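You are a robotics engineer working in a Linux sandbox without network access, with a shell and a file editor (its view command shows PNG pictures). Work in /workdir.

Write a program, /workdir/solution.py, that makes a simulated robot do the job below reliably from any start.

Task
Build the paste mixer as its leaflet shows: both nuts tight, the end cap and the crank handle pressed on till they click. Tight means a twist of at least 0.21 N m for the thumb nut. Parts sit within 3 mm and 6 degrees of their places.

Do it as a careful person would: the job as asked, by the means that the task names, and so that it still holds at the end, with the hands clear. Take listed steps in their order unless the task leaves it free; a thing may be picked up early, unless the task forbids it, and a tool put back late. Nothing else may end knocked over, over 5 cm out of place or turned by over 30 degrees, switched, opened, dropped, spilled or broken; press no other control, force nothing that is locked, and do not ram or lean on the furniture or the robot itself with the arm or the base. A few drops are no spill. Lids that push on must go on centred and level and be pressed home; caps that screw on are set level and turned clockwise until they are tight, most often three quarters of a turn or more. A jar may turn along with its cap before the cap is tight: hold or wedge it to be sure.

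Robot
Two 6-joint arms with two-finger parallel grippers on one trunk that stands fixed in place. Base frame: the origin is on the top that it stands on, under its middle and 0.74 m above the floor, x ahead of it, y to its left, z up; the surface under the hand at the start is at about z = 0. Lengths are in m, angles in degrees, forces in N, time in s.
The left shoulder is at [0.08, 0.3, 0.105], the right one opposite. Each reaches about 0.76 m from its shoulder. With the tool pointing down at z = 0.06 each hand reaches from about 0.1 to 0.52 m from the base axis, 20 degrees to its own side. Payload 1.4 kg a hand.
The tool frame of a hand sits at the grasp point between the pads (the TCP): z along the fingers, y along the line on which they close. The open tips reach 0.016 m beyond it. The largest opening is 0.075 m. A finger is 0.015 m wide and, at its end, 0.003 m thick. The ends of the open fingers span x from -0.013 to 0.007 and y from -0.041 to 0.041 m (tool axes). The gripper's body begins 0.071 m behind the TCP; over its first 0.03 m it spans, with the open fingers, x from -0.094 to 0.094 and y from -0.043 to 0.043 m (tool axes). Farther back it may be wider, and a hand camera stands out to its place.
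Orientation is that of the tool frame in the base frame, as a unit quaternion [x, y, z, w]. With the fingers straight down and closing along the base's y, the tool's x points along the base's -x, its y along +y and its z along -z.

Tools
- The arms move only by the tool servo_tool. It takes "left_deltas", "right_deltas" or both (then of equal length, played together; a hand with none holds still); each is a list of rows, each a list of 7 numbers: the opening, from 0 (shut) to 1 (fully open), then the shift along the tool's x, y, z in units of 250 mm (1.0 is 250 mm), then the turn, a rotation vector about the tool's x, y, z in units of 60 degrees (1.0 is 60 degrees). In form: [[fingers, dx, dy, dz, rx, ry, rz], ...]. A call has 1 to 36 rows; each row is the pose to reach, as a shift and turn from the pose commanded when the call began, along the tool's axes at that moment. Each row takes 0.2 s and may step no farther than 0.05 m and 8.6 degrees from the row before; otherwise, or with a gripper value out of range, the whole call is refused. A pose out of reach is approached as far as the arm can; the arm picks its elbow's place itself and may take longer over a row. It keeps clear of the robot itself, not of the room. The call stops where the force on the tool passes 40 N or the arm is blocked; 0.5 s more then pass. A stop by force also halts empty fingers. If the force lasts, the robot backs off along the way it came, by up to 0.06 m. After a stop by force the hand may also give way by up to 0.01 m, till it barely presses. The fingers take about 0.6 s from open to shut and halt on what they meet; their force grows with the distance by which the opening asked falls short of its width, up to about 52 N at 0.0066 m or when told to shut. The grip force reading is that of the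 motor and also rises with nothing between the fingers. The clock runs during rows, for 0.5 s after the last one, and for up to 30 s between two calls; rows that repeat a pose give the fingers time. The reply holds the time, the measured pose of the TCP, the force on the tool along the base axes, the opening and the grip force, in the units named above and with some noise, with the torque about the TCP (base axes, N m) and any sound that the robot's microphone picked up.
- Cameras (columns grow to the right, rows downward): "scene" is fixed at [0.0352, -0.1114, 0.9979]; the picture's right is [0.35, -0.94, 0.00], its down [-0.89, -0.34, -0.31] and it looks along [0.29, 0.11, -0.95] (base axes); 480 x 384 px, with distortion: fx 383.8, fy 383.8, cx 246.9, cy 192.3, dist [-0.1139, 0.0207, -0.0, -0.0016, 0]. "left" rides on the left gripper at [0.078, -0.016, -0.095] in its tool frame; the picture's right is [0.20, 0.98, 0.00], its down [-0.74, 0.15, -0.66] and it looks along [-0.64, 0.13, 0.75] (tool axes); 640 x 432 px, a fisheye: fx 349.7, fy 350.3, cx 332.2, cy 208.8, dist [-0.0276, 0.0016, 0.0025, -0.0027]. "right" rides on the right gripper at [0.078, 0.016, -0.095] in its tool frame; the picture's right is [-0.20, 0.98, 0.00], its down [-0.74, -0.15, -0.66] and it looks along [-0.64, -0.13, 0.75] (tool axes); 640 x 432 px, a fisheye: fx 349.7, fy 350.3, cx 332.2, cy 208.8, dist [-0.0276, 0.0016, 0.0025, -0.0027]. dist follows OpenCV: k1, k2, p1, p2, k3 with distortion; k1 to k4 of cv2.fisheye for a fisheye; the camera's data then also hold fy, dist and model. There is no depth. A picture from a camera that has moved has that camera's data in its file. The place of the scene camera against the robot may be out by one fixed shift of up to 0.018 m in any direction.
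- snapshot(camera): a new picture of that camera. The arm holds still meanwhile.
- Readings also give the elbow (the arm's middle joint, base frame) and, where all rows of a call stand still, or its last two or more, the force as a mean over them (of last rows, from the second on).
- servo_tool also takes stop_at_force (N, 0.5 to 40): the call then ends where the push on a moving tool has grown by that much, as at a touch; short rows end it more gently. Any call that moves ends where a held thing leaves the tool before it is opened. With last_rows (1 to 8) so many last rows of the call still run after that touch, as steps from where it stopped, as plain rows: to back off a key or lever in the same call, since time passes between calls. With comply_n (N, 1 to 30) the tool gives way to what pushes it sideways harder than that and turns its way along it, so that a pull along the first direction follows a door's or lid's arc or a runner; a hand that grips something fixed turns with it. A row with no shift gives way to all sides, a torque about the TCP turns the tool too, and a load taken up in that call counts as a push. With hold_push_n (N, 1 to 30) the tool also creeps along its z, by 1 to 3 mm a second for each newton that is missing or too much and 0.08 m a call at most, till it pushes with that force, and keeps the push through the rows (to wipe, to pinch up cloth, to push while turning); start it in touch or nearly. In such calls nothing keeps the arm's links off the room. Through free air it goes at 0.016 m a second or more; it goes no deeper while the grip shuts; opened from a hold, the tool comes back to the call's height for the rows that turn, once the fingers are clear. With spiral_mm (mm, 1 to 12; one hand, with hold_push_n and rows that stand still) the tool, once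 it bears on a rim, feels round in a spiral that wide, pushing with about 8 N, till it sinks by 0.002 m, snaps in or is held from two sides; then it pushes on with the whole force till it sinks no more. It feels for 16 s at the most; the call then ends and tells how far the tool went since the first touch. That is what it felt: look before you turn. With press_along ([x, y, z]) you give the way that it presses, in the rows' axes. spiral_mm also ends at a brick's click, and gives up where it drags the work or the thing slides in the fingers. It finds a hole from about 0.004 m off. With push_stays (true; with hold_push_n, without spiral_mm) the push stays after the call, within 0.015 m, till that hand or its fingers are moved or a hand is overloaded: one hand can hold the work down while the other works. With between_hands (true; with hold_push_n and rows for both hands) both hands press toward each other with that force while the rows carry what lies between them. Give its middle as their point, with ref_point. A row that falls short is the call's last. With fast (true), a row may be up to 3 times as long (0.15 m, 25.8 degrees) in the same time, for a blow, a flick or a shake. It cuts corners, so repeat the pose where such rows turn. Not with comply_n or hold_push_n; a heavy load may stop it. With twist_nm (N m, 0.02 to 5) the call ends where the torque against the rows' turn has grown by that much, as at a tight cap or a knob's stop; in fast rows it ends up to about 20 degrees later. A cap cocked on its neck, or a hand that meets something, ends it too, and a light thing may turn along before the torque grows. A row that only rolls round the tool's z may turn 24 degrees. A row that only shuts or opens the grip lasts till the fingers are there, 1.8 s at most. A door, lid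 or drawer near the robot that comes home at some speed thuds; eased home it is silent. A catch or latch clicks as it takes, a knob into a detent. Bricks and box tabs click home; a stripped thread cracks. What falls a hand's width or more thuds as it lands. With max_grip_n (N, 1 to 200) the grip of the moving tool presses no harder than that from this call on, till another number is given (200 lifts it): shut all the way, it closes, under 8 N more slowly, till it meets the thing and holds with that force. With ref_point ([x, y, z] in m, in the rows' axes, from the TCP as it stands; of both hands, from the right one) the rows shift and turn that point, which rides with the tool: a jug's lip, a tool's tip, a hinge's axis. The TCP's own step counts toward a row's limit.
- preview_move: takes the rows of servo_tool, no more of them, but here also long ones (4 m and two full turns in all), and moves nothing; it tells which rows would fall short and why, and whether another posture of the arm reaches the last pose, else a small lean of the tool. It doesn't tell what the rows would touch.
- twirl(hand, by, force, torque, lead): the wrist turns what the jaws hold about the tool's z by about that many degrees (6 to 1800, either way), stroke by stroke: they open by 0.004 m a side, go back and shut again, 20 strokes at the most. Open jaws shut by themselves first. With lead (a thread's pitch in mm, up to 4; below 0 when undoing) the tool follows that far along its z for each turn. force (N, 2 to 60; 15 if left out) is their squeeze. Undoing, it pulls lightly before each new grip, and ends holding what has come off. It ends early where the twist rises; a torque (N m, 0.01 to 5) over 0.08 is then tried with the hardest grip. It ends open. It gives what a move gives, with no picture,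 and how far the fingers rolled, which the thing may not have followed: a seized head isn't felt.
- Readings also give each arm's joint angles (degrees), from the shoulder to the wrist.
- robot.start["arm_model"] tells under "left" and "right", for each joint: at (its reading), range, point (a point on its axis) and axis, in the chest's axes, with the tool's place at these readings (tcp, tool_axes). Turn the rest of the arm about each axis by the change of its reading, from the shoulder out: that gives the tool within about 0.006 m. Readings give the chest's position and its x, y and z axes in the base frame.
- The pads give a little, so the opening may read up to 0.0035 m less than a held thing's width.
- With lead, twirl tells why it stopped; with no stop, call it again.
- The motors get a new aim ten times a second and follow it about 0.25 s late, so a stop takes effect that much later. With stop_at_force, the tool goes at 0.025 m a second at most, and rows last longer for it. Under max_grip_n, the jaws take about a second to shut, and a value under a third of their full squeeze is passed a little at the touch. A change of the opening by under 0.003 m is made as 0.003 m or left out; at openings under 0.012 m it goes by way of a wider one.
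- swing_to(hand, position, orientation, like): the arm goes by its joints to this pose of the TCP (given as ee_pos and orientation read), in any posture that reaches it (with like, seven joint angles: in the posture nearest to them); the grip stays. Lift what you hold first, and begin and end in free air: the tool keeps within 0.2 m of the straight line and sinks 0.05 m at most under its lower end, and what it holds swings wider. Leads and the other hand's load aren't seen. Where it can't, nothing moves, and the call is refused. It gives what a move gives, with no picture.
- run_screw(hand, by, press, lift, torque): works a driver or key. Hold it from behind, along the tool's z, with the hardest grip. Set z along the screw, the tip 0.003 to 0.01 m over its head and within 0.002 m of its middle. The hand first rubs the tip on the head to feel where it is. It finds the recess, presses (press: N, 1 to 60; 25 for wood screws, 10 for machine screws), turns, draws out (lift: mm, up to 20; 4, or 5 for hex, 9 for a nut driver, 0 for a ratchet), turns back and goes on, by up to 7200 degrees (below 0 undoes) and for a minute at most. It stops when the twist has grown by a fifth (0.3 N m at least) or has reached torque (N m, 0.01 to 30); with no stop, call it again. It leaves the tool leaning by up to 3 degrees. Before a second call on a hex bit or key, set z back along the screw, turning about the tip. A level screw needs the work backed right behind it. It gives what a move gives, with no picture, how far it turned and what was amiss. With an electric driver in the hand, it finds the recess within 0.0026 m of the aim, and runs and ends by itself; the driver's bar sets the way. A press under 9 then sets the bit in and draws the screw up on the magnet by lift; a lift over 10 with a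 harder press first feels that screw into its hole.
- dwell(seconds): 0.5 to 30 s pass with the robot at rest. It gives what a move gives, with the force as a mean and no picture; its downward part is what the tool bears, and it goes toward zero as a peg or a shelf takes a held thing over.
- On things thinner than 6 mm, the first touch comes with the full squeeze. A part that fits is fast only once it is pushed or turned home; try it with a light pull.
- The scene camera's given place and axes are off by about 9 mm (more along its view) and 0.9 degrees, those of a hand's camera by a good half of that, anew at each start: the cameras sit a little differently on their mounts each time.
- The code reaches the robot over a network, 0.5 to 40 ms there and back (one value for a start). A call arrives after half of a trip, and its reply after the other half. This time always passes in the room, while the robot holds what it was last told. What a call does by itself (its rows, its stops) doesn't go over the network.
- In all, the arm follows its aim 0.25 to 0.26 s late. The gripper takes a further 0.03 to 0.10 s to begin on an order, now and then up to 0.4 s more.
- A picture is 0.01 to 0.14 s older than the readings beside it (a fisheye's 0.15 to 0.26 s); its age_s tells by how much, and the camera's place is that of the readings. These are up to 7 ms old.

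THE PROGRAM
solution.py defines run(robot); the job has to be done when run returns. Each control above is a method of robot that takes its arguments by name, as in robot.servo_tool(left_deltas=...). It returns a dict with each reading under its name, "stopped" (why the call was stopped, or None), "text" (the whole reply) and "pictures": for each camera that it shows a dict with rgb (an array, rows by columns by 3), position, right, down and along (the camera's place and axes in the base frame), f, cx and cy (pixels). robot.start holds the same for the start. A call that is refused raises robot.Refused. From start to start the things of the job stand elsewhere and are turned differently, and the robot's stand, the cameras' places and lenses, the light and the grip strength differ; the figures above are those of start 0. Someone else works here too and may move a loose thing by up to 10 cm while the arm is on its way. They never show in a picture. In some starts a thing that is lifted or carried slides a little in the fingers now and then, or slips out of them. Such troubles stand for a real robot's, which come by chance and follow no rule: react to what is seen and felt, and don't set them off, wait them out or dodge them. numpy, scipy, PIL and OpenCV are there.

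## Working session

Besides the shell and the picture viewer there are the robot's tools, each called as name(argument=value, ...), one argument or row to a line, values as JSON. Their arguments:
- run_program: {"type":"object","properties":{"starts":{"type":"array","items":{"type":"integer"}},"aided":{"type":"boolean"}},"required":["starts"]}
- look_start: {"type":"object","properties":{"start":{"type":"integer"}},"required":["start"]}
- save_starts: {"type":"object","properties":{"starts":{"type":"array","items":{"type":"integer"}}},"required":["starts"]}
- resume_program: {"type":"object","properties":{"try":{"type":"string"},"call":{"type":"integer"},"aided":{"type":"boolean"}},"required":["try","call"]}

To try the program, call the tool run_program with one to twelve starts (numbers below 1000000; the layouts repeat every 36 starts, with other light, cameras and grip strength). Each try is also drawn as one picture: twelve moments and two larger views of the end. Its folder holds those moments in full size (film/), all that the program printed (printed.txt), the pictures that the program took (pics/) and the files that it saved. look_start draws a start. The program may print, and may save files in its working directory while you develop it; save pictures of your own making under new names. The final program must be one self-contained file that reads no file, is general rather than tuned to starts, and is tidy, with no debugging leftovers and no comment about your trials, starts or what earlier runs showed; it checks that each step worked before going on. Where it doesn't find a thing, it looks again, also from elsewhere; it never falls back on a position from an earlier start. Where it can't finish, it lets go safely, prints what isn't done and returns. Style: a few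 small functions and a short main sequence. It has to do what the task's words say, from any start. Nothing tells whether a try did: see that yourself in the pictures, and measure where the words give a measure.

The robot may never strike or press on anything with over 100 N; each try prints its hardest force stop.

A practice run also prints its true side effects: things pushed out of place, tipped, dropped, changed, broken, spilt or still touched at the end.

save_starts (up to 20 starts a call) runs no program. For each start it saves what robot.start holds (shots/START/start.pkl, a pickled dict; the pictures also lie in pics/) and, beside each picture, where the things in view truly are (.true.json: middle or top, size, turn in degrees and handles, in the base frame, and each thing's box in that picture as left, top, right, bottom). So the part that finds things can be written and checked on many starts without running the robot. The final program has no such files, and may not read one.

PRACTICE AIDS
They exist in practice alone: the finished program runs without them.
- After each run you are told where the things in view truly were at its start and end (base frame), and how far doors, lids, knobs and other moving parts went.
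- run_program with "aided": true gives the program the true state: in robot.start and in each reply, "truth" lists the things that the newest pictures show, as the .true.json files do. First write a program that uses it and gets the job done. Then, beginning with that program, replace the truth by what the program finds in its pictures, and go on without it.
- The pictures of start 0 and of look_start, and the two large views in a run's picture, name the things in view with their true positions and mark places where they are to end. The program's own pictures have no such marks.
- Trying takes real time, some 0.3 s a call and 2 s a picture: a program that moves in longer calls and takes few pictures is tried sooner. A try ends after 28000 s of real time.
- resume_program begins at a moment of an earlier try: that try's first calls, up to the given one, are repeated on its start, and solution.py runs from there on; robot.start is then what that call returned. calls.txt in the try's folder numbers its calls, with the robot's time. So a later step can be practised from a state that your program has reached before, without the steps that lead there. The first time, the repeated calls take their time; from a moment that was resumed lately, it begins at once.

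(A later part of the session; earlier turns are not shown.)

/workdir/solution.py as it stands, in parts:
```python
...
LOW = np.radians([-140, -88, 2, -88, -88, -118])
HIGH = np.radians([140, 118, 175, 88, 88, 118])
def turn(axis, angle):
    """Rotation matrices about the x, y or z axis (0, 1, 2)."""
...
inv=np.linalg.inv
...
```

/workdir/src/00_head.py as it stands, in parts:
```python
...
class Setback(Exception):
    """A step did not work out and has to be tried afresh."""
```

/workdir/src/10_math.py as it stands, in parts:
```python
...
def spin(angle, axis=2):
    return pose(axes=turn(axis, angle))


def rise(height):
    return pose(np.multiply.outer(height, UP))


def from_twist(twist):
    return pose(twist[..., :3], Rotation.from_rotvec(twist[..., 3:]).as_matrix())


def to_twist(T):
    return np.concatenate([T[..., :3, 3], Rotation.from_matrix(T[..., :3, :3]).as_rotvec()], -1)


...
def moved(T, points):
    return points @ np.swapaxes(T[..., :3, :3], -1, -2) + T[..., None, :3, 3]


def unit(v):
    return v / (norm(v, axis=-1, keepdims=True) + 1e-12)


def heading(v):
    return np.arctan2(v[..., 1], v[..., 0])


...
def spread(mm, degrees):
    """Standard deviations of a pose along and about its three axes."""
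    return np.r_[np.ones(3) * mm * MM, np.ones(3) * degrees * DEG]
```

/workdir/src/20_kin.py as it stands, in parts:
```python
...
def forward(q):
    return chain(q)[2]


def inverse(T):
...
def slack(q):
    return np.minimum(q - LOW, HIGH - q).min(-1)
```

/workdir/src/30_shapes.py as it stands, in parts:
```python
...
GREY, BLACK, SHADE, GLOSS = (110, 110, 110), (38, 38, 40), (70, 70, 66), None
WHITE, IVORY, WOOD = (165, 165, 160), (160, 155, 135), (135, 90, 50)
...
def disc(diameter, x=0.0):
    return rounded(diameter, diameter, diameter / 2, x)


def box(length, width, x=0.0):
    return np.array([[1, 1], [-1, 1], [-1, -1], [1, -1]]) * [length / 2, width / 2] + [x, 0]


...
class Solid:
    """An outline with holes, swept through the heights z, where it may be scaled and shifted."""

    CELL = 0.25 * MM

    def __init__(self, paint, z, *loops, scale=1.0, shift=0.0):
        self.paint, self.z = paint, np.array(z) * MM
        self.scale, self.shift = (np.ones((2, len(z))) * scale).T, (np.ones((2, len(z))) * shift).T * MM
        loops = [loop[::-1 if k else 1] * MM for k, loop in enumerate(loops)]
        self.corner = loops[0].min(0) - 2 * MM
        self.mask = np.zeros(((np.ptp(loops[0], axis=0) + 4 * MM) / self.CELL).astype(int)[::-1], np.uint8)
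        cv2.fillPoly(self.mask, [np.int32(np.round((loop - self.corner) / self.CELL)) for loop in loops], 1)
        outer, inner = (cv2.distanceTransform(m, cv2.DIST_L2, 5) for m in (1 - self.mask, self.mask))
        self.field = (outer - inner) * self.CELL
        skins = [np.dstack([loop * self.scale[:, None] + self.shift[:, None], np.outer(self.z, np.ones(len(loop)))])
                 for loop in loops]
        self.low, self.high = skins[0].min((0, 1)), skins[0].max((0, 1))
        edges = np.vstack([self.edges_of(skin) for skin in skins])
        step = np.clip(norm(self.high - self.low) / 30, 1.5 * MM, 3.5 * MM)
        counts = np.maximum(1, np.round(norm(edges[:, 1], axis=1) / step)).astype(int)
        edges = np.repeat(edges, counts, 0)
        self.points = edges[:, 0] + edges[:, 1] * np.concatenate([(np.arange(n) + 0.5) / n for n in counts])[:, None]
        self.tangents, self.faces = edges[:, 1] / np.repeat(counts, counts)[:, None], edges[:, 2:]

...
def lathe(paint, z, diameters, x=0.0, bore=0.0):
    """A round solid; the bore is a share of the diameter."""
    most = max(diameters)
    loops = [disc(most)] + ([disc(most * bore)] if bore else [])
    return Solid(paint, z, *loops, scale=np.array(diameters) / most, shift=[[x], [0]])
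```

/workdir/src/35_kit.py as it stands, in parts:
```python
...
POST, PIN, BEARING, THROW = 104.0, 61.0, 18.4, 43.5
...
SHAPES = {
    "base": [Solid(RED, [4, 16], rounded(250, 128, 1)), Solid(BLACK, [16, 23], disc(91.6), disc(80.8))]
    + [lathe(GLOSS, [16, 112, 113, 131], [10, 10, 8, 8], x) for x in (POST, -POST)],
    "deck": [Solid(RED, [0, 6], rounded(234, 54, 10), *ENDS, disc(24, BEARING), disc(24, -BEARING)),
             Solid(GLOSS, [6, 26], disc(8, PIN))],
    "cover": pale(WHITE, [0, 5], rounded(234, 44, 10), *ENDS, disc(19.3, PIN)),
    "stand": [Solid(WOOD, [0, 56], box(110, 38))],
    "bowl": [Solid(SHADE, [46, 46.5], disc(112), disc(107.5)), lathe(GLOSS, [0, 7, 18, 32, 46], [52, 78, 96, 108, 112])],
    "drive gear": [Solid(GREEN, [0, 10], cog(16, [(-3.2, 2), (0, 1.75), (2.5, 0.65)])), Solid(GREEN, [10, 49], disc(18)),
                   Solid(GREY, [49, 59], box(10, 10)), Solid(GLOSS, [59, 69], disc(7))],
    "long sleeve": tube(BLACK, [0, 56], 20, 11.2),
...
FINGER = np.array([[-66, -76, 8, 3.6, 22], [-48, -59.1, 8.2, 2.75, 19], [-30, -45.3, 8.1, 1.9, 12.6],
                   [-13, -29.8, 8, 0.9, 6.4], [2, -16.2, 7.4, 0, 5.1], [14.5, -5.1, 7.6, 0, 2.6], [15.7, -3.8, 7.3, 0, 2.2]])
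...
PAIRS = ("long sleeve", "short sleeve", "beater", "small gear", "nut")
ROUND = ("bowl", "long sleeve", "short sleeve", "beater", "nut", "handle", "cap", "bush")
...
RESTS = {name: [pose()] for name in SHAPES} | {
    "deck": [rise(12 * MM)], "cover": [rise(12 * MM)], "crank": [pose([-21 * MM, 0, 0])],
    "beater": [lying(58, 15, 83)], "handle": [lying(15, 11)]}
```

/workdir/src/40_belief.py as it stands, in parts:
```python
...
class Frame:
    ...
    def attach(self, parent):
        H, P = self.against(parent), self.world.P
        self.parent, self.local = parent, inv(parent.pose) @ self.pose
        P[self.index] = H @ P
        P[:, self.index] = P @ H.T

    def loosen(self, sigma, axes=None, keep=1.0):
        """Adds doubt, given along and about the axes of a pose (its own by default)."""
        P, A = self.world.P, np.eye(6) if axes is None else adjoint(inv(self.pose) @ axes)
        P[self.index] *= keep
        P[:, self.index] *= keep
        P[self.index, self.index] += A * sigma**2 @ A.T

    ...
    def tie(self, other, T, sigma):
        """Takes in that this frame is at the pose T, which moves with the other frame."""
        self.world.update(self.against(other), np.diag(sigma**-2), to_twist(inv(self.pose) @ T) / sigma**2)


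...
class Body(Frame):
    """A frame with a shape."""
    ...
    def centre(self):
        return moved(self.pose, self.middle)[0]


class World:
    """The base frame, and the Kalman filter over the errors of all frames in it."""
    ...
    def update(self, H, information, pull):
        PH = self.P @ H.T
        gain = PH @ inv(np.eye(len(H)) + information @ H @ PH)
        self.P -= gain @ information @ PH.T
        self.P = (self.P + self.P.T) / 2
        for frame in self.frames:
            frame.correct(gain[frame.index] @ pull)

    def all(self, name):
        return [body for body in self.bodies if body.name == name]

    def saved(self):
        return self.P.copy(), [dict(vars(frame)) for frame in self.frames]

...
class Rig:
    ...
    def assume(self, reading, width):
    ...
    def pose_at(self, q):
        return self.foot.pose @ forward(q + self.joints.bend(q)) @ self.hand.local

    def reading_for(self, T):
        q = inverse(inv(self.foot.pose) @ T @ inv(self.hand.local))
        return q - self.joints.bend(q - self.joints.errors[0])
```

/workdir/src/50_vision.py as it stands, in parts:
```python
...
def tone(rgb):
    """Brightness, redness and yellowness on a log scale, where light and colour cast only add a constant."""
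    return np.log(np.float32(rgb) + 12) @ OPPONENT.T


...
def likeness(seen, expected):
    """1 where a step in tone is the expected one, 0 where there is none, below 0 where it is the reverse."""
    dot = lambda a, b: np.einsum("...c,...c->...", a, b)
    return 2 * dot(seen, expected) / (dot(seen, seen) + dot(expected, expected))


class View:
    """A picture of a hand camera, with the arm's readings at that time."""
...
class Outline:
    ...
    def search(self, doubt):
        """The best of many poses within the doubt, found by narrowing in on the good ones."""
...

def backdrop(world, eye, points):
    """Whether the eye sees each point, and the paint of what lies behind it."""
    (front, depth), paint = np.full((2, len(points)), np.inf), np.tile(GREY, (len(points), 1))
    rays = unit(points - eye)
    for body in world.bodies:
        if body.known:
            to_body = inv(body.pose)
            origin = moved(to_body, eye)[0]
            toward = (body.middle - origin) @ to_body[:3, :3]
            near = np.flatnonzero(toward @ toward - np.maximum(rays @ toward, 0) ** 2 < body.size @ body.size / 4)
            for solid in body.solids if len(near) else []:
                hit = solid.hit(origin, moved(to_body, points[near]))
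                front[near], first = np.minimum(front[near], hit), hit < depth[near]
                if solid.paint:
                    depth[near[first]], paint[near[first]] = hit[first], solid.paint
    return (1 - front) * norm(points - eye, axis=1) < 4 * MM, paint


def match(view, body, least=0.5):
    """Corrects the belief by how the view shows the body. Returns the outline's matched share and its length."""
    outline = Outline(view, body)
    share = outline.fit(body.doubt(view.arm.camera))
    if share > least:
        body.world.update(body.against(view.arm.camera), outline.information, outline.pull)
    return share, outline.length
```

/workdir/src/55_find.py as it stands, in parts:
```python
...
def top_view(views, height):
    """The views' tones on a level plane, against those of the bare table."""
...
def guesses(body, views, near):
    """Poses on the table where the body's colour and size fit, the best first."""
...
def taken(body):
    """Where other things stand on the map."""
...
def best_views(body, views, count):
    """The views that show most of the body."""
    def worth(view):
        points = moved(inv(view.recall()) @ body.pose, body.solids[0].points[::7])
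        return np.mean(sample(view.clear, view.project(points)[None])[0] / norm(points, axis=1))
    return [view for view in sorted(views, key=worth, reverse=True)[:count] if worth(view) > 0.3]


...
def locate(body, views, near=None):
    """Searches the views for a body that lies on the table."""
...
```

```bash
cd /workdir
cat > src/60_motion.py <<'E'
# ---------------------------------------------------------------- moving

WIDEST = 75 * MM
ROW_UNITS, ROW_LIMITS = spread(250, 60), np.array([45 * MM, 8.2 * DEG])


def hand_balls(width):
    """Balls (x, y, z, radius) that cover the hand with its camera, in the tool frame."""
    balls = [[x, y, -84, 24] for x in (-6, -30, -54, -78) for y in (-33, 0, 33)]
    balls += [[-44, 0, -125, 44], [-44, 0, -175, 58], [86, 10, -103, 27], [86, -10, -103, 27]]
    balls += [[x, 0, -112, 18] for x in (10, 35, 60)]
    for z in (14.5, 10, 5, -1, -8, -16, -25, -35, -46, -58):
        back, front, face, thick = (np.interp(z, FINGER[:, 0], column) for column in FINGER.T[1:])
        across = np.linspace(back + thick / 2, front - thick / 2, int((front - back) / max(5, 0.9 * thick)) + 1)
        balls += [[x, side * (width / MM / 2 + face + thick / 2), z, thick * 0.55] for x in across for side in (1, -1)]
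    return np.array(balls) * MM


def room(world, T, balls, ignore=()):
    """The least gap between the balls, carried to each pose, and the table or any body."""
    points = moved(T, balls[:, :3])
    gaps = points[..., 2].copy()
    for body in world.bodies:
        if body.known and body not in ignore:
            local = moved(inv(body.pose) @ T, balls[:, :3])
            near = (np.abs(local - body.middle) - body.size / 2).max(-1) < balls[:, 3] + 20 * MM
            for solid in body.solids if near.any() else []:
                gaps[near] = np.minimum(gaps[near], solid.gap(local[near]))
    return np.minimum((gaps - balls[:, 3]).min(-1), 20 * MM)


def through(points):
    """Closely spaced joint angles along straight legs."""
    legs = [np.linspace(a, b, int(norm((b - a) * [3, 3, 3, 2, 2, 1]) / (5 * DEG)) + 2)[1:] for a, b in zip(points, points[1:])]
    return np.vstack([points[0], *legs])


def thinned(path):
    """As few of the poses as the limits for one row allow."""
    kept = [path[0]]
    for here, beyond in zip(path[1:], path[2:]):
        if (norm(to_twist(inv(kept[-1]) @ beyond).reshape(2, 3), axis=1) > ROW_LIMITS).any():
            kept.append(here)
    return np.array(kept[1:] + [path[-1]])


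class Arm(Rig):
    """Moves one arm. Poses are true ones, in the base frame; aim is the pose last commanded, as the motors read."""

    def __init__(self, world, robot, side):
        super().__init__(world, side)
        self.robot, self.opening, self.load = robot, WIDEST, None
        self.mirror = np.array([self.sign, 1, 1, 1, self.sign, self.sign])
        self.read(robot.start)
        self.aim, self.lead = forward(self.reading), np.zeros(6)

    def read(self, reply):
        tool = pose(reply[self.side + "_ee_pos"], Rotation.from_quat(reply[self.side + "_orientation"]).as_matrix())
        self.reply, self.reading, self.width = reply, inverse(inv(self.root) @ tool), reply[self.side + "_grip_width"]
        self.assume(self.reading, self.width)

    def snap(self):
        picture = self.robot.snapshot(camera=self.side)["pictures"][self.side]
        self.assume(self.reading, self.width)
        return View(self, picture)

    def play(self, path, **options):
        """Sends poses as rows. Returns why the arm stopped early, if it did."""
        for poses in np.array_split(path, -(-len(path) // 36)):
            rows = np.c_[np.full(len(poses), self.opening / WIDEST), to_twist(inv(self.aim) @ poses) / ROW_UNITS]
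            self.read(self.robot.servo_tool(**{self.side + "_deltas": rows.tolist()}, **options))
            self.aim = poses[-1]
            if self.reply["stopped"] or "out of reach" in self.reply["text"]:
                self.aim = forward(self.reading)
                return self.reply["stopped"] or "out of reach"
        return None

    def follow(self, points, **options):
        return self.play(thinned(forward(through([inverse(self.aim), *points]))), **options)

    def room(self, T, width=None, ignore=(), laden=True):
        balls = hand_balls(max(self.width, self.opening) if width is None else width)
        if self.load and laden:
            points = moved(self.load.local, np.vstack([solid.points for solid in self.load.solids]))
            balls = np.vstack([balls, np.pad(points[::len(points) // 150 + 1], ((0, 0), (0, 1)))])
        return room(self.world, T, balls, (self.hand, *self.fingers, self.load, *ignore))

    def route(self, goal):
        """Joint angles to pass on a free way to the goal; the detour grows until there is one."""
        start = inverse(self.aim)
        ends = self.room(self.pose_at(np.array([start, goal])))
        for detour in np.linspace(0, 1, 250) ** 0.7:
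            shares = np.array([[RANDOM.uniform(0, 0.4)], [RANDOM.uniform(0.6, 1)]])
            sideways = RANDOM.normal([0, -40, -10, 0, 0, 0], [15, 20, 25, 20, 15, 15], (2, 6)) * DEG
            points = [start, *np.clip(start + shares * (goal - start) + detour * sideways, LOW + DEG, HIGH - DEG), goal]
            path = self.pose_at(through(points))
            away = norm(path[:, None, :3, 3] - path[[0, -1], :3, 3], axis=2)
            if (self.room(path) > np.minimum((ends - MM + 0.15 * away).min(1), 12 * MM)).all():
                return points[1:]
        raise Setback("no free way for the arm")

    def travel(self, goal):
        self.lead = np.zeros(6)
        stopped = self.follow(self.route(goal))
        if stopped:
            raise Setback(stopped)

    def glide(self, *poses, **options):
        """Moves the hand along straight lines through the poses, in rows of a centimetre at most."""
        path = [self.aim]
        for T in poses:
            start, goal = path[-1], forward(np.clip(self.reading_for(T) + self.lead, LOW, HIGH))
            twist = to_twist(inv(start) @ goal)
            count = int(max(norm(twist[:3]) / (10 * MM), norm(twist[3:]) / ROW_LIMITS[1])) + 1
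            path += list(start @ from_twist(np.outer(np.arange(1, count + 1) / count, twist)))
        return self.play(np.array(path[1:]), **options)

    def settle(self, T, within):
        """Goes to the pose and leads the command until friction leaves the hand close enough, seen from above."""
        for _ in range(7):
            self.glide(T)
            if norm((self.hand.pose - T)[:3, 3] * [1, 1, 0.4]) < within:
                break
            self.lead = np.clip(self.lead + 0.5 * (self.reading_for(T) - self.reading), -1.5 * DEG, 1.5 * DEG)

    def grip(self, opening, **options):
        self.opening = float(np.clip(opening, 0, WIDEST))
        self.play(np.array([self.aim, self.aim]), **options)

    def park(self):
        goal = np.radians([25, -40, 112, 84, 0, 0]) * self.mirror
        if norm(goal - self.reading) > 5 * DEG:
            self.travel(goal)

    @property
    def other(self):
        return next(arm for arm in self.world.arms if arm is not self)
E
cat > src/65_plan.py <<'E'
# ---------------------------------------------------------------- choosing grips

PAD, TIP_BELOW_PAD = np.array([2.0, 0, 11]) * MM, 7.2 * MM
GRIPS = {"long sleeve": (20, 41), "short sleeve": (20, 17), "bush": (18, 8.4), "drive gear": (18, 33),
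         "small gear": (20, 18.4), "nut": (29.5, 10.5), "cap": (18, 9.7), "beater": (11, 73), "handle": (22, 20),
         "crank": (22, 8.4), "deck": (54, 1), "cover": (44, 1), "bowl": (10, 36)}


def pointing(place, azimuth, tilt):
    """Hand poses with the pads at a place; the fingers lean from straight down toward the azimuth."""
    return pose(place, turn(2, azimuth) @ turn(1, -tilt) @ np.diag([-1.0, 1, -1])) @ pose(-PAD)


def grips(part, T):
    """Ways to hold the part where it rests at T, as hand poses in the part's frame, and how poor each is."""
    height = GRIPS[part.name][1] * MM
    tilts, around = np.radians(np.arange(-40, 61, 5))[:, None], np.radians(np.arange(0, 360, 15))
    if abs(T[2, 2]) < 0.7:
        along = heading(T[:3, 2]) + np.array([0, np.pi])
        hands = pointing(moved(T, height * UP)[0], along, tilts)
    elif part.name == "bowl":
        wall = pose([0, 53 * MM, height], turn(0, -10 * DEG))
        hands = (T @ spin(around) @ wall)[:, None, None] @ pointing(0 * UP, np.array([0, np.pi]), tilts[4:17:2])
    elif part.name in ("deck", "cover", "crank"):
        places = [[x * MM, 0, height + z * MM] for x in ((12, 22) if part.name == "crank" else range(-45, 46, 15))
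                  for z in ((0,) if part.name == "crank" else (0, 6))]
        hands = T @ pointing(np.array(places)[:, None, None], np.array([0, np.pi]), tilts[2:19:2])
    else:
        hands = T @ pointing(height * UP, around, tilts[2::2])
    hands = hands.reshape(-1, 4, 4)
    pad = moved(hands, PAD)[:, 0, 2]
    tip = moved(hands, np.array([[7.3, 0, 15.7], [-3.8, 0, 15.7], [-16, 0, 2]]) * MM)[..., 2].min(1)
    held = inv(T) @ rise(np.maximum(pad - TIP_BELOW_PAD, 1.2 * MM) - tip) @ hands
    place = moved(held, PAD)[:, 0]
    cost = (np.arccos(-held[:, 2, 2].clip(-1, 1)) / (45 * DEG)) ** 2
    if part.name in ("deck", "cover"):
        cost += (place[:, 0] / (35 * MM)) ** 2 + place[:, 2] / (8 * MM)
    return held, cost


def strain(arm, T, lifts):
    """How awkward it is for the arm to hold the hand at each pose and at the given heights above it."""
    q = arm.reading_for(rise(np.array(lifts))[:, None] @ T)
    spare = slack(q).min(0)
    cost = 0.5 * np.exp(-spare / (8 * DEG)) + ((q[0, :, 4:] / np.radians([60, 150])) ** 2).sum(1)
    return np.where(spare > 3 * DEG, cost, np.inf)


def crowding(arm, T, width, ignore):
    gap = arm.room(rise(np.array([4, 25]) * MM)[:, None] @ T, width, (arm.other.hand, *arm.other.fingers, *ignore), False)
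    return np.where(gap.min(0) > 1.5 * MM, np.exp(-gap / (3 * MM)).sum(0) * 4, np.inf)


def best_carry(arm, part, T, goals, lift, held=None):
    """The cheapest way for an arm to take the part from T to one of the goals: cost, grip and goal."""
    width = GRIPS[part.name][0] * MM
    if held is None:
        held, cost = grips(part, T)
        cost += strain(arm, T @ held, [0, 40 * MM])
        good = np.argsort(cost)[:min(np.isfinite(cost).sum(), 120)]
        held, cost = held[good], cost[good] + crowding(arm, T @ held[good], width + 11 * MM, [part])
    else:
        held, cost = held[None], np.zeros(1)
    hands = (goals[:, None] @ held).reshape(-1, 4, 4)
    cost = np.tile(cost, len(goals)) + strain(arm, hands, [-10 * MM, lift + 10 * MM])
    order = np.argsort(cost)[:np.isfinite(cost).sum()]
    for batch in np.array_split(order[:900], range(60, min(len(order), 900), 60)):
        total = cost[batch] + crowding(arm, hands[batch], width + 7 * MM, [part])
        if np.isfinite(total).any():
            goal, grip = divmod(batch[total.argmin()], len(held))
            return total.min(), held[grip], goals[goal]
    return np.inf, None, None


def resting_places(part, count):
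    """Poses for the part on bare table, well clear of everything else."""
    world = part.world
    free = cv2.distanceTransform(np.uint8(world.bare & ~taken(part)), cv2.DIST_L2, 5) * CELL
    cells = np.argwhere((free > 35 * MM) & (np.abs(MAP_X[:, None] - 0.32) < 0.18) & (np.abs(MAP_Y) < 0.45))
    cells = cells[RANDOM.integers(len(cells), size=10 * count)]
    places = pose(np.c_[MAP_X[cells[:, 0]], MAP_Y[cells[:, 1]], 0 * cells[:, 0]], turn(2, RANDOM.uniform(0, 7, len(cells))))
    places = places @ RESTS[part.name][0]
    cells = np.int32((moved(places, part.solids[0].points[::9])[..., :2] - [MAP_X[0], MAP_Y[0]]) / CELL)
    return places[free[cells[..., 0], cells[..., 1]].min(1) > 22 * MM][:count]


def plan_carry(part, goals, lift):
    """Arm, grip and goal for the next carry, and whether the goal is just a stop on the table."""
    arms, T = part.world.arms, part.pose
    plans = [(*best_carry(arm, part, T, goals, lift), arm, False) for arm in arms]
    for k, stop in enumerate(resting_places(part, 80)):
        if min(plan[0] for plan in plans) < 5 + k / 6:
            break
        stops = pose(stop[:3, 3] * [1, 1, 0]) @ spin(np.arange(8) * np.pi / 4) if stop[2, 2] > 0.9 and part.name in ROUND \
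            else stop[None]
        first = min(((*best_carry(arm, part, T, stops, 30 * MM), arm) for arm in arms), key=lambda plan: plan[0])
        if np.isfinite(first[0]):
            second = min(best_carry(arm, part, stop, goals, lift)[0] for arm in arms)
            plans.append((0.4 * first[0] + min(second, 30) + 2, *first[1:], True))
    cost, held, goal, arm, stop = min(plans, key=lambda plan: plan[0])
    note("plan", part.name, arm.side, "cost %.1f" % cost, "stop" if stop else "", len(plans), "tilt", None if held is None else round(np.arccos(-held[2, 2]) / DEG))  #DEV
    if not np.isfinite(cost):
        raise Setback("no grip reaches the " + part.name)
    return arm, held, goal, stop
E
cat > src/70_look.py <<'E'
# ---------------------------------------------------------------- looking

SWEEP = ([(yaw, -35, 108, 84, 0, 0) for yaw in (25, 0, -25, -50)]
         + [(yaw, -25, 100, 84, 25, -90) for yaw in (-25, 5, 35, 65, 95)]
         + [(yaw, 12, 70, 80, -25, 90) for yaw in (20, 0, -20, -40, -60)]
         + [(yaw, -15, 95, 84, -20, 100) for yaw in (-65, -90)])


def sweep(arm):
    """Pictures of the whole table from high above."""
    views = []
    arm.other.park()
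    arm.opening = 20 * MM
    for degrees in SWEEP:
        goal = np.radians(degrees) * arm.mirror
        if arm.room(arm.pose_at(goal)) > 12 * MM:
            arm.travel(goal)
            arm.play(arm.aim[None])
            views.append(arm.snap())
    arm.park()
    return views


def sight_fingers(arm):
    """Finds how the camera sits on the hand, from the fingers against the wall."""
    arm.follow([np.radians([0, 5, 70, 75, 0, 0]), np.radians([-10, -40, 90, 50, 0, 0]) * arm.mirror])
    for opening in (75, 50, 28):
        arm.grip(opening * MM)
        view = arm.snap()
        shares = [match(view, finger)[0] for finger in arm.fingers]
        note("fingers", np.round(shares, 2))  #DEV
    arm.park()


def add_obstacle(world, solids, T=np.eye(4)):
    Body(world, "obstacle", solids, known=True).local = T


def map_obstacles(world, views):
    """Notes the leaflet and whatever else of wood or copper stands about, and where the table is bare."""
    base, leaflet = world.all("base")[0], world.all("leaflet")[0]
    for T in guesses(leaflet, views, (0.62, base.centre[1], 0.15))[:1]:
        leaflet.local, leaflet.known = T @ spin(np.pi * (T[0, 1] < 0)), True
    plan = top_view(views, 12 * MM)
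    brown = np.uint8((likeness(plan[..., 1:], (tone(WOOD) - tone(GREY))[1:]) > 0.75) & ~taken(world.arms[0].hand))
    tall = cv2.morphologyEx(brown, cv2.MORPH_OPEN, np.ones((13, 13)))
    for mask, height in ((tall, 100), (brown & ~cv2.dilate(tall, np.ones((9, 9))), 12)):
        for contour in cv2.findContours(mask, cv2.RETR_EXTERNAL, cv2.CHAIN_APPROX_SIMPLE)[0]:
            if np.ptp(contour, axis=0).max() * CELL > 45 * MM:
                add_obstacle(world, [Solid(GLOSS, [0, height], (contour[:, 0, ::-1] * CELL + [MAP_X[0], MAP_Y[0]]) / MM)])
    world.bare = np.tile(np.abs(MAP_Y - base.centre[1]) < 0.47, (len(MAP_X), 1))


def survey(world):
    """Calibrates both arms on the mixer's base and finds the parts."""
    add_obstacle(world, [lathe(GLOSS, [0, 60, 61, 600], [110, 110, 60, 60])])
    for arm in world.arms:
        add_obstacle(world, [Solid(GLOSS, [0, 20], box(76, 204)), Solid(GLOSS, [20, 160], disc(100))], rise(-0.105) @ arm.root)
        sight_fingers(arm)
    world.views = views = [view for arm in world.arms for view in sweep(arm)]
    base = world.all("base")[0]
    T = guesses(base, views, None)[0]
    lay(base, T @ spin(np.pi * (T[1, 0] > 0)), 15, 5)
    shares = [match(view, base)[0] for view in best_views(base, views, 20)]
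    note("base", np.round(shares, 2))  #DEV
    for body in list(world.bodies):
        if not body.known and body.name != "leaflet":
            locate(body, views)
    map_obstacles(world, views)
    world.now()


def look(arm, *bodies):
    """Takes a picture and matches the mixer and the given bodies. Returns the matched share of each."""
    view = arm.snap()
    for body in arm.world.bodies:
        if body.name in ("base", "deck", "cover") and body.fitted and body not in bodies:
            match(view, body, 0.6)
    return [match(view, body)[0] for body in bodies]


def viewpoints(arm, place, distance, steepest=10, flattest=60):
    """Joint angles from which the camera has a free sight of a place, the nearest first."""
    count = 3000
    T = pointing(0 * UP, RANDOM.uniform(-np.pi, np.pi, count), RANDOM.uniform(-35, 45, count) * DEG)
    T = T @ spin(RANDOM.uniform(-50, 50, count) * DEG, 0)
    eye, spot = np.moveaxis(moved(T @ arm.camera.local, np.array([0 * UP, distance * unit(np.array([0, -0.27, 1]))])), 1, 0)
    T[:, :3, 3] += place - spot
    q, slope = arm.reading_for(T), np.arccos((eye - spot)[:, 2] / distance) / DEG
    good = np.flatnonzero((slack(q) > 3 * DEG) & (slope > steepest) & (slope < flattest))[:150]
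    good = good[arm.room(T[good]) > 15 * MM]
    good = good[np.argsort(norm(q[good] - arm.reading, axis=1))]
    return q[good], (place + eye - spot)[good]


def views_of(arm, place, distance, count, **slopes):
    """Pictures of a place from different sides."""
    views, (options, eyes) = [], viewpoints(arm, place, distance, **slopes)
    while len(views) < count and len(options):
        apart = 0.0
        if backdrop(arm.world, eyes[0], place[None], (arm.hand, *arm.fingers))[0][0]:
            arm.other.park()
            arm.travel(options[0])
            arm.play(arm.aim[None])
            views.append(arm.snap())
            apart = 0.5 * distance
        others = norm(eyes - eyes[0], axis=1) > apart
        options, eyes = options[others], eyes[others]
    return views


def find(part):
    """Looks for a part that is not where it was thought: near that place, behind the stand, then all over."""
    world = part.world
    places = [part.centre * [1, 1, 0]] if part.known else []
    places += [stand.centre * [1, 1, 0] + [0.07, 0, 0] for stand in world.all("stand") if stand.known]
    part.known = part.fitted = False
    for place in places:
        arm = world.arms[int(place[1] < 0)]
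        arm.other.park()
        views = views_of(arm, place + 20 * MM * UP, 0.26, 3, flattest=40)
        if views and locate(part, views, (*place[:2], 0.2)):
            break
    else:
        locate(part, [view for arm in world.arms for view in sweep(arm)])
    world.now()
    if not part.known:
        raise Setback("the %s is nowhere to be seen" % part.name)
E
cat > src/80_skills.py <<'E'
# ---------------------------------------------------------------- handling

class Seat:
    """Where a part belongs on another one (mm), how far it slides down to there, and how many turns of it fit."""

    def __init__(self, parent, x, z, depth, ways=24):
        self.parent, self.local, self.depth, self.ways = parent, pose([x * MM, 0, z * MM]), depth * MM, ways

    @property
    def pose(self):
        return self.parent.pose @ self.local

    def turns(self):
        return self.pose @ spin(np.arange(self.ways) * 2 * np.pi / self.ways)

    def choose(self, T):
        self.local = inv(self.parent.pose) @ T

    def offset(self, part):
        return (inv(self.pose) @ part.pose)[:3, 3]

    def hand(self, part, height, aside=(0, 0), twist=0.0):
        """The hand's pose that holds the part so high above the seat."""
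        return self.pose @ pose([*aside, height], turn(2, twist)) @ inv(part.local)


def pick(arm, part, held):
    """Grips the part after looking at it from close by, and lifts it."""
    width = GRIPS[part.name][0] * MM
    arm.other.park()
    arm.opening = width + 11 * MM
    arm.travel(arm.reading_for(rise(40 * MM) @ part.pose @ held))
    for height, doubt in ((35 * MM, 3), (12 * MM, 1)):
        arm.glide(rise(height) @ part.pose @ held)
        part.loosen(spread([doubt, doubt, 0], [0, 0, doubt * (part.name not in ROUND)]), pose(part.centre))
        if look(arm, part)[0] < 0.4:
            arm.glide(rise(40 * MM) @ part.pose @ held)
            find(part)
            raise Setback("the %s was not where it had been seen" % part.name)
    arm.settle(rise(2 * MM) @ part.pose @ held, 1.0 * MM)
    arm.glide(part.pose @ held)
    look(arm, part)
    arm.grip(0)
    note("gripped", part.name, "width %.1f" % (arm.width / MM), "off", show(inv(held) @ inv(part.pose) @ arm.hand.pose))  #DEV
    part.attach(arm.hand)
    arm.load, part.fitted = part, False
    part.loosen(spread([0.7, 1.5, 0.7], [2, 2, 2]), arm.hand.pose @ pose(PAD))
    arm.glide(rise(40 * MM) @ arm.hand.pose)
    check_load(arm)


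def check_load(arm):
    part = arm.load
    before = part.local
    share = look(arm, part)[0]
    note("  held %.2f" % share, show(pose(-PAD) @ part.local @ inv(before) @ pose(PAD)), "w %.1f" % (arm.width / MM))  #DEV


def line_up(arm, part, seat):
    """Brings the held part just above the mouth of its seat."""
    arm.travel(arm.reading_for(seat.hand(part, seat.depth + 10 * MM)))
    for height, within in ((6 * MM, 1.2 * MM), (3 * MM, 0.6 * MM)):
        arm.glide(seat.hand(part, seat.depth + height))
        part.loosen(spread(0.3, 0.5), arm.hand.pose @ pose(PAD))
        check_load(arm)
        arm.settle(seat.hand(part, seat.depth + height), within)


def ease_down(arm, part, seat, floor=0.0, twist=0.0):
    """Lowers the held part to a height above its seat; where it catches, it circles under light pressure."""
    radius, step, height = 0.0, 9 * MM, seat.offset(part)[2]
    while height > floor + 1.2 * MM:
        angles = np.arange(1, 13) * np.pi / 6 if radius else np.zeros(1)
        goal = max(height - step, floor - 5 * MM)
        arm.glide(*[seat.hand(part, goal, radius * np.array([np.cos(a), np.sin(a)]), twist * radius / (4 * MM) * np.sin(2 * a))
                    for a in angles], seat.hand(part, goal))
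        gain, height = height - seat.offset(part)[2], seat.offset(part)[2]
        note("  down r %.1f" % (radius / MM), seat.offset(part) / MM, arm.reply[arm.side + "_force"])  #DEV
        free = height - goal < 4.5 * MM
        radius, step = (0.0, min(1.3 * step, 16 * MM)) if free else (radius + 1.2 * MM * (gain < 2 * MM or not radius), 7 * MM)
        if radius > 7 * MM:
            raise Setback("the %s does not go down" % part.name)


def let_go(arm, lift=40 * MM):
    part = arm.load
    arm.lead = np.zeros(6)
    arm.glide(arm.hand.pose)
    part.attach(arm.world)
    arm.load = None
    arm.grip(GRIPS[part.name][0] * MM + 7 * MM)
    heights = np.linspace(0, lift, 9)
    reached = np.cumprod(slack(arm.reading_for(rise(heights) @ arm.hand.pose)) > DEG)
    arm.glide(rise(heights[max(reached.sum() - 1, 0)]) @ arm.hand.pose)


def set_down(arm, T):
    """Puts the held part on the table."""
    part = arm.load
    arm.travel(arm.reading_for(rise(30 * MM) @ T @ inv(part.local)))
    check_load(arm)
    arm.glide(rise(6 * MM) @ T @ inv(part.local), rise(2 * MM) @ T @ inv(part.local), rise(-3 * MM) @ T @ inv(part.local))
    let_go(arm)
    lay(part, T, 3, 5)
    look(arm, part)


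def fetch(part, seat):
    """Gets the part into a hand that can take it to the seat, by way of the table if need be."""
    for _ in range(4):
        arm, held, goal, stop = plan_carry(part, seat.turns(), seat.depth)
        if not stop:
            seat.choose(goal)
        pick(arm, part, held)
        if not stop:
            return arm
        set_down(arm, goal)
    raise Setback("the %s cannot be brought to its place" % part.name)


def fit(part, seat):
    arm = fetch(part, seat)
    line_up(arm, part, seat)
    ease_down(arm, part, seat)
    check_load(arm)
    let_go(arm)
    part.attach(seat.parent)
    part.loosen(spread(1, 1))
    share = look(arm, part)[0]
    note("FITTED", part.name, "%.2f" % share, show(inv(seat.pose) @ part.pose))  #DEV
    part.tie(seat.parent, seat.pose, spread([0.5, 0.5, 0.2], [0.3, 0.3, 30]))
    part.fitted = True
E
cat > src/90_main.py <<'E'
# ---------------------------------------------------------------- the job

def steps(world):
    base, deck = world.all("base")[0], world.all("deck")[0]
    return [("long sleeve", fit, Seat(base, -POST, 16, 115)), ("long sleeve", fit, Seat(base, POST, 16, 115)),
            ("bowl", fit, Seat(base, 0, 16, 10)), ("deck", fit, Seat(base, 0, 72, 59, 1)),
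            ("bush", fit, Seat(deck, PIN, 6, 20)),
            ("beater", fit, Seat(deck, -BEARING, -50, 56)), ("beater", fit, Seat(deck, BEARING, -50, 56)),
            ("drive gear", fit, Seat(deck, PIN, 14, 12, 4))]


def run(robot):
    world = World()
    for side in ("left", "right"):
        Arm(world, robot, side)
    for name, solids in SHAPES.items():
        for _ in range(1 + (name in PAIRS)):
            Body(world, name, solids)
    first = resume(world)  #DEV
    if first < 0: survey(world)
    world.all("base")[0].fitted = True
    for k, (name, skill, seat) in enumerate(steps(world)):
        if k < first: continue  #DEV
        checkpoint(world, k, name)  #DEV
        part = min((p for p in world.all(name) if not p.fitted), key=lambda p: norm(p.centre - seat.pose[:3, 3]) + 9 * (not p.known))
        for attempt in range(2):
            try:
                if not part.known:
                    find(part)
                skill(part, seat)
                break
            except Setback as trouble:
                note("SETBACK", trouble)
                if any(arm.load for arm in world.arms):
                    return
E
python3 - <<'E'
s=open('src/35_kit.py').read()
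s=s.replace('''    "stand": [Solid(WOOD, [0, 56], box(110, 38))],
''','''    "stand": [Solid(WOOD, [0, 56], box(110, 38))],
    "leaflet": [Solid(WHITE, [0, 4], box(410, 10)),
                Solid(GLOSS, [0, 280], box(440, 160), scale=[[1, 1], [1, 0.3]], shift=[[0, 0], [70, 120]])],
''').replace('''"deck": [rise(12 * MM)], "cover": [rise(12 * MM)],''','''"deck": [pose(), rise(12 * MM)], "cover": [pose(), rise(12 * MM)],''')
open('src/35_kit.py','w').write(s)
s=open('src/30_shapes.py').read()
s=s.replace('''    CELL = 0.25 * MM

''','').replace("self.CELL","self.cell").replace("        self.corner = loops[0].min(0) - 2 * MM\n","        self.corner, self.cell = loops[0].min(0) - 2 * MM, max(0.25 * MM, np.ptp(loops[0], axis=0).max() / 700)\n")
open('src/30_shapes.py','w').write(s)
s=open('src/50_vision.py').read()
s=s.replace("def backdrop(world, eye, points):","def backdrop(world, eye, points, ignore=()):").replace("        if body.known:\n","        if body.known and body not in ignore:\n")
open('src/50_vision.py','w').write(s)
s=open('src/40_belief.py').read()
s=s.replace('''    def saved(self):''','''    def now(self):
        """Returns to the arms' present readings after older pictures have been gone through."""
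        for arm in self.arms:
            arm.assume(arm.reading, arm.width)

    def saved(self):''')
open('src/40_belief.py','w').write(s)
E
cat > dev/hooks.py <<'E'


# ---- dev hooks
import pickle, time, base64, zlib, io, traceback
np.set_printoptions(precision=1, suppress=True, linewidth=200, legacy='1.25')
class D: f=None; calls=0; t=0; shots=[]; world=None; truth={}; t0=time.time(); robot=None
def show(T): return to_twist(T)*np.r_[[1e3]*3,[1/DEG]*3]
def note(*a):
    if D.f is None: D.f=open('out.txt','w')
    print('[%d]'%D.calls,' '.join(' '.join(str(x) for x in a).split()),file=D.f,flush=True)
class Spy:
    def __init__(s,r): s.r=r; s.start=r.start; s.Refused=r.Refused
    def __getattr__(s,name):
        def call(**kw):
            o=getattr(s.r,name)(**kw); D.calls+=1; D.t=o.get('t',D.t)
            ex=[(k,v) for k,v in o.items() if 'reach' in k or 'sound' in k or 'heard' in k or 'micro' in k]
            if o.get('stopped') or ex: note('  !!',name,str(o.get('stopped'))[:110],ex or '')
            if o.get('truth'): D.truth=o['truth']
            return o
        return call
class Pk(pickle.Pickler):
    def persistent_id(s,o):
        if isinstance(o,Spy): return 'robot'
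        if isinstance(o,type) and globals().get(o.__name__) is o and o.__name__!='Rotation': return 'class '+o.__name__
        if isinstance(o,View): return 'none'
        if isinstance(o,list):
            for k,v in SHAPES.items():
                if o is v: return 'shape '+k
class Upk(pickle.Unpickler):
    def persistent_load(s,p):
        return D.robot if p=='robot' else None if p=='none' else SHAPES[p[6:]] if p[:5]=='shape' else globals()[p[6:]]
_si=Solid.__init__
def _sinit(s,*a,**k): _si(s,*a,**k); s.args=a,k
Solid.__init__=_sinit; Solid.__getstate__=lambda s:s.args
_SC={}
def _sset(s,st):
    key=pickle.dumps(st)
    if key not in _SC: _sinit(s,*st[0],**st[1]); _SC[key]=vars(s)
    vars(s).update(_SC[key])
Solid.__setstate__=_sset
def dumps(w): b=io.BytesIO(); Pk(b).dump(w); return zlib.compress(b.getvalue(),1)
def loads(b): return Upk(io.BytesIO(zlib.decompress(b))).load()
def checkpoint(world,k,name):
    note('=== STEP',k,name,'t %.0f real %.0f cpu %.0f'%(D.t,time.time()-D.t0,time.process_time()))
    open('cp%02d.bin'%k,'wb').write(dumps(world))
    if k>=STOP: raise KeyboardInterrupt
def resume(world):
    if not RESUME: return -1
    w=loads(base64.b64decode(RESUME[1])); vars(world).update(vars(w)); world.world=world
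    for f in world.frames:
        f.world=world
        if f.parent is w: f.parent=world
    for a in world.arms:
        if a.side+'_ee_pos' in D.robot.start: a.read(D.robot.start)
    D.calls=RESUME[2]
    return RESUME[0]
_vi=View.__init__
def _vinit(s,arm,picture):
    _vi(s,arm,picture); s.call=D.calls
    if D.robot: D.shots.append((D.calls,arm.side,{k:v for k,v in picture.items() if k!='rgb'},dumps(arm.world)))
View.__init__=_vinit
_run=run
def run(robot):
    D.robot=Spy(robot); D.t0=time.time()
    try: _run(D.robot)
    except KeyboardInterrupt: pass
    except Exception: note(traceback.format_exc()); raise
    finally:
        note('END t %.0f real %.0f cpu %.0f'%(D.t,time.time()-D.t0,time.process_time())); pickle.dump(D.shots,open('shots.pkl','wb'))
E
cat > dev/build.py <<'E'
"""build.py [stop=N] [from=runs/X:step] [extra=file]"""
import sys,glob,base64,re
o=dict(a.split('=') for a in sys.argv[1:])
s='\n\n'.join(open(f).read() for f in sorted(glob.glob('/workdir/src/*.py')))
if 'extra' in o:s+='\n'+open(o['extra']).read()
res=None
if 'from' in o:
    run,k=o['from'].split(':');call=int(re.search(r'\[(\d+)\] === STEP %s '%k,open(run+'/out.txt').read())[1])
    res=(int(k),base64.b64encode(open(run+'/cp%02d.bin'%int(k),'rb').read()).decode(),call);print('resume',run,'call',call)
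open('/workdir/solution.py','w').write(s+open('/workdir/dev/hooks.py').read()+'STOP=%s\nRESUME=%r\n'%(o.get('stop',99),res))
E
cat > dev/fake.py <<'E'
"""Dry run: survey from the recorded pictures, then ideal motion without vision."""
import sys,os,pickle,time
exec(compile(open('/workdir/solution.py').read(),'solution.py','exec'))
log=pickle.load(open(f'/workdir/runs/006_start{sys.argv[1]}/log.pkl','rb'));os.makedirs('/tmp/f'+sys.argv[1],exist_ok=True);os.chdir('/tmp/f'+sys.argv[1])
class Fake:
    Refused=ValueError
    def __init__(s):
        s.start=pickle.load(open(f'/workdir/shots/{sys.argv[1]}/start.pkl','rb'));s.T={k:pose(s.start[k+'_ee_pos'],Rotation.from_quat(s.start[k+'_orientation']).as_matrix()) for k in('left','right')};s.t=0
    def servo_tool(s,**kw):
        k='left' if 'left_deltas' in kw else 'right';r=np.array(kw[k+'_deltas']);P=s.T[k]@from_twist(np.vstack([np.zeros(6),r[:,1:]*ROW_UNITS]));d=norm(to_twist(inv(P[:-1])@P[1:]).reshape(-1,2,3),axis=2)
        assert (d<np.array([.05,8.6*DEG])*(3 if kw.get('fast') else 1)).all() and len(r)<=36,d
        s.T[k]=P[-1];s.t+=.55+.2*len(r)
        return {k+'_ee_pos':P[-1][:3,3],k+'_orientation':Rotation.from_matrix(P[-1][:3,:3]).as_quat(),k+'_grip_width':max(r[-1,0]*.075,.018),k+'_force':[0,0,0],'stopped':None,'text':'','t':s.t}
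    def snapshot(s,camera):return s.start
def old(arm,tag):
    keep=arm.reading,arm.width;out=[]
    for l in log:
        if l['tag']==tag and l['cam']==arm.side:
            arm.reading=inverse(inv(arm.root)@l['T']);arm.width=l['o'][arm.side+'_grip_width'];arm.assume(arm.reading,arm.width);out.append(View(arm,l['pic']))
    arm.reading,arm.width=keep;arm.world.now();return out
sweep=lambda arm:old(arm,'survey')
def sight_fingers(arm):
    [match(v,f) for v in old(arm,'finger')[:3] for f in arm.fingers];arm.world.now();arm.park()
look=lambda arm,*b:[1]*len(b)
run(Fake())
E
python3 dev/build.py; export OMP_NUM_THREADS=1; python3 dev/fake.py 8; grep -v "down\|held\|locate" /tmp/f8/out.txt | cut -c1-300
```

```text
[0] Traceback (most recent call last): File "solution.py", line 1360, in run File "solution.py", line 1280, in run File "solution.py", line 1055, in survey File "/workdir/dev/fake.py", line 23, in sight_fingers [match(v,f) for v in old(arm,'finger')[:3] for f in arm.fingers];arm.world.now();arm.park
[0] END t 0 real 0 cpu 0Traceback (most recent call last):
  File "/workdir/dev/fake.py", line 25, in <module>
    run(Fake())
    ~~~^^^^^^^^
  File "solution.py", line 1360, in run
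  File "solution.py", line 1280, in run
  File "solution.py", line 1055, in survey
  File "/workdir/dev/fake.py", line 23, in sight_fingers
    [match(v,f) for v in old(arm,'finger')[:3] for f in arm.fingers];arm.world.now();arm.park()
                         ~~~^^^^^^^^^^^^^^
  File "/workdir/dev/fake.py", line 19, in old
    arm.reading=inverse(inv(arm.root)@l['T']);arm.width=l['o'][arm.side+'_grip_width'];arm.assume(arm.reading,arm.width);out.append(View(arm,l['pic']))
                                                                                                                                    ~~~~^^^^^^^^^^^^^^
  File "solution.py", line 1355, in _vinit
  File "solution.py", line 1336, in dumps
  File "solution.py", line 1329, in <lambda>
AttributeError: 'Solid' object has no attribute 'args'
```

```bash
cd /workdir && python3 - <<'E'
s=open('src/30_shapes.py').read()
s=s.replace("        self.paint, self.z = paint, np.array(z) * MM\n","        self.paint, self.z = paint, np.array(z) * MM\n        self.args = (paint, z, *loops), dict(scale=scale, shift=shift)  #DEV\n")
open('src/30_shapes.py','w').write(s)
s=open('dev/hooks.py').read()
s=s.replace('''_si=Solid.__init__
def _sinit(s,*a,**k): _si(s,*a,**k); s.args=a,k
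Solid.__init__=_sinit; ''','_sinit=Solid.__init__\n')
open('dev/hooks.py','w').write(s)
E
wc -l src/*; python3 dev/build.py; export OMP_NUM_THREADS=1; python3 dev/fake.py 8; grep -v "down\|held\|locate" /tmp/f8/out.txt | cut -c1-300
```

```text
   18 src/00_head.py
   58 src/10_math.py
   47 src/20_kin.py
   99 src/30_shapes.py
   62 src/35_kit.py
  163 src/40_belief.py
  165 src/50_vision.py
  124 src/55_find.py
  137 src/60_motion.py
  104 src/65_plan.py
  128 src/70_look.py
  132 src/80_skills.py
   35 src/90_main.py
 1272 total
[2] base [1. 0.8 0.8 0.8 0.9 0.8 0.9 0.9 0.9 0.8 1. 0.8 0.9 1. 1. 1. 1. 1. 0.9 0. ]
[2] === STEP 0 long sleeve t 4 real 15 cpu 16
[2] plan long sleeve left cost 0.8 2 tilt 20
[8] gripped long sleeve width 18.0 off [-0. -0. -0. -0. -0. 0.]
[26] FITTED long sleeve 1.00 [-0. 0. -5. -0. -0. 0.]
[26] === STEP 1 long sleeve t 30 real 15 cpu 16
[26] plan long sleeve right cost 0.9 2 tilt 20
[26] SETBACK no free way for the arm
[26] plan long sleeve right cost 0.9 2 tilt 20
[26] SETBACK no free way for the arm
[26] === STEP 2 bowl t 30 real 25 cpu 26
[26] plan bowl left cost 0.3 2 tilt 10
[26] SETBACK no free way for the arm
[26] plan bowl left cost 0.3 2 tilt 10
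[26] SETBACK no free way for the arm
[26] === STEP 3 deck t 30 real 34 cpu 34
[26] plan deck left cost 3.2 2 tilt 20
[32] gripped deck width 18.0 off [-0. 0. -0. -0. 0. 0.]
[46] FITTED deck 1.00 [ 0. 0. -4.9 0. -0. 0. ]
[46] === STEP 4 bush t 52 real 34 cpu 35
[46] plan bush left cost 1.0 2 tilt 20
[52] gripped bush width 18.0 off [ 0.1 -0. 0. 0. 0. -0. ]
[64] FITTED bush 1.00 [-0. 0.1 -5. 0. 0. 0. ]
[64] === STEP 5 beater t 71 real 34 cpu 35
[64] plan beater right cost 5.3 stop 3 tilt 88
[71] gripped beater width 18.0 off [ 0.1 0.1 0. -0. 0. 0. ]
[77] plan beater right cost 1.5 2 tilt 43
[83] gripped beater width 18.0 off [-0. 0. 0. -0. -0. -0.]
[97] FITTED beater 1.00 [-0.4 -0. -5.3 -0. 0.1 0. ]
[97] === STEP 6 beater t 117 real 35 cpu 36
[97] plan beater right cost 1.6 2 tilt 49
[103] gripped beater width 18.0 off [-0. -0. 0. -0. -0. -0.]
[117] FITTED beater 1.00 [-0.5 -0. -5.4 0. 0.1 -0. ]
[117] === STEP 7 drive gear t 141 real 36 cpu 37
[117] plan drive gear right cost 0.4 2 tilt 20
[123] gripped drive gear width 18.0 off [ 0.2 0.1 0. -0. 0. 0. ]
[134] FITTED drive gear 1.00 [-0.3 0.4 -5.2 0.1 0.1 -0. ]
[134] END t 162 real 37 cpu 38
```

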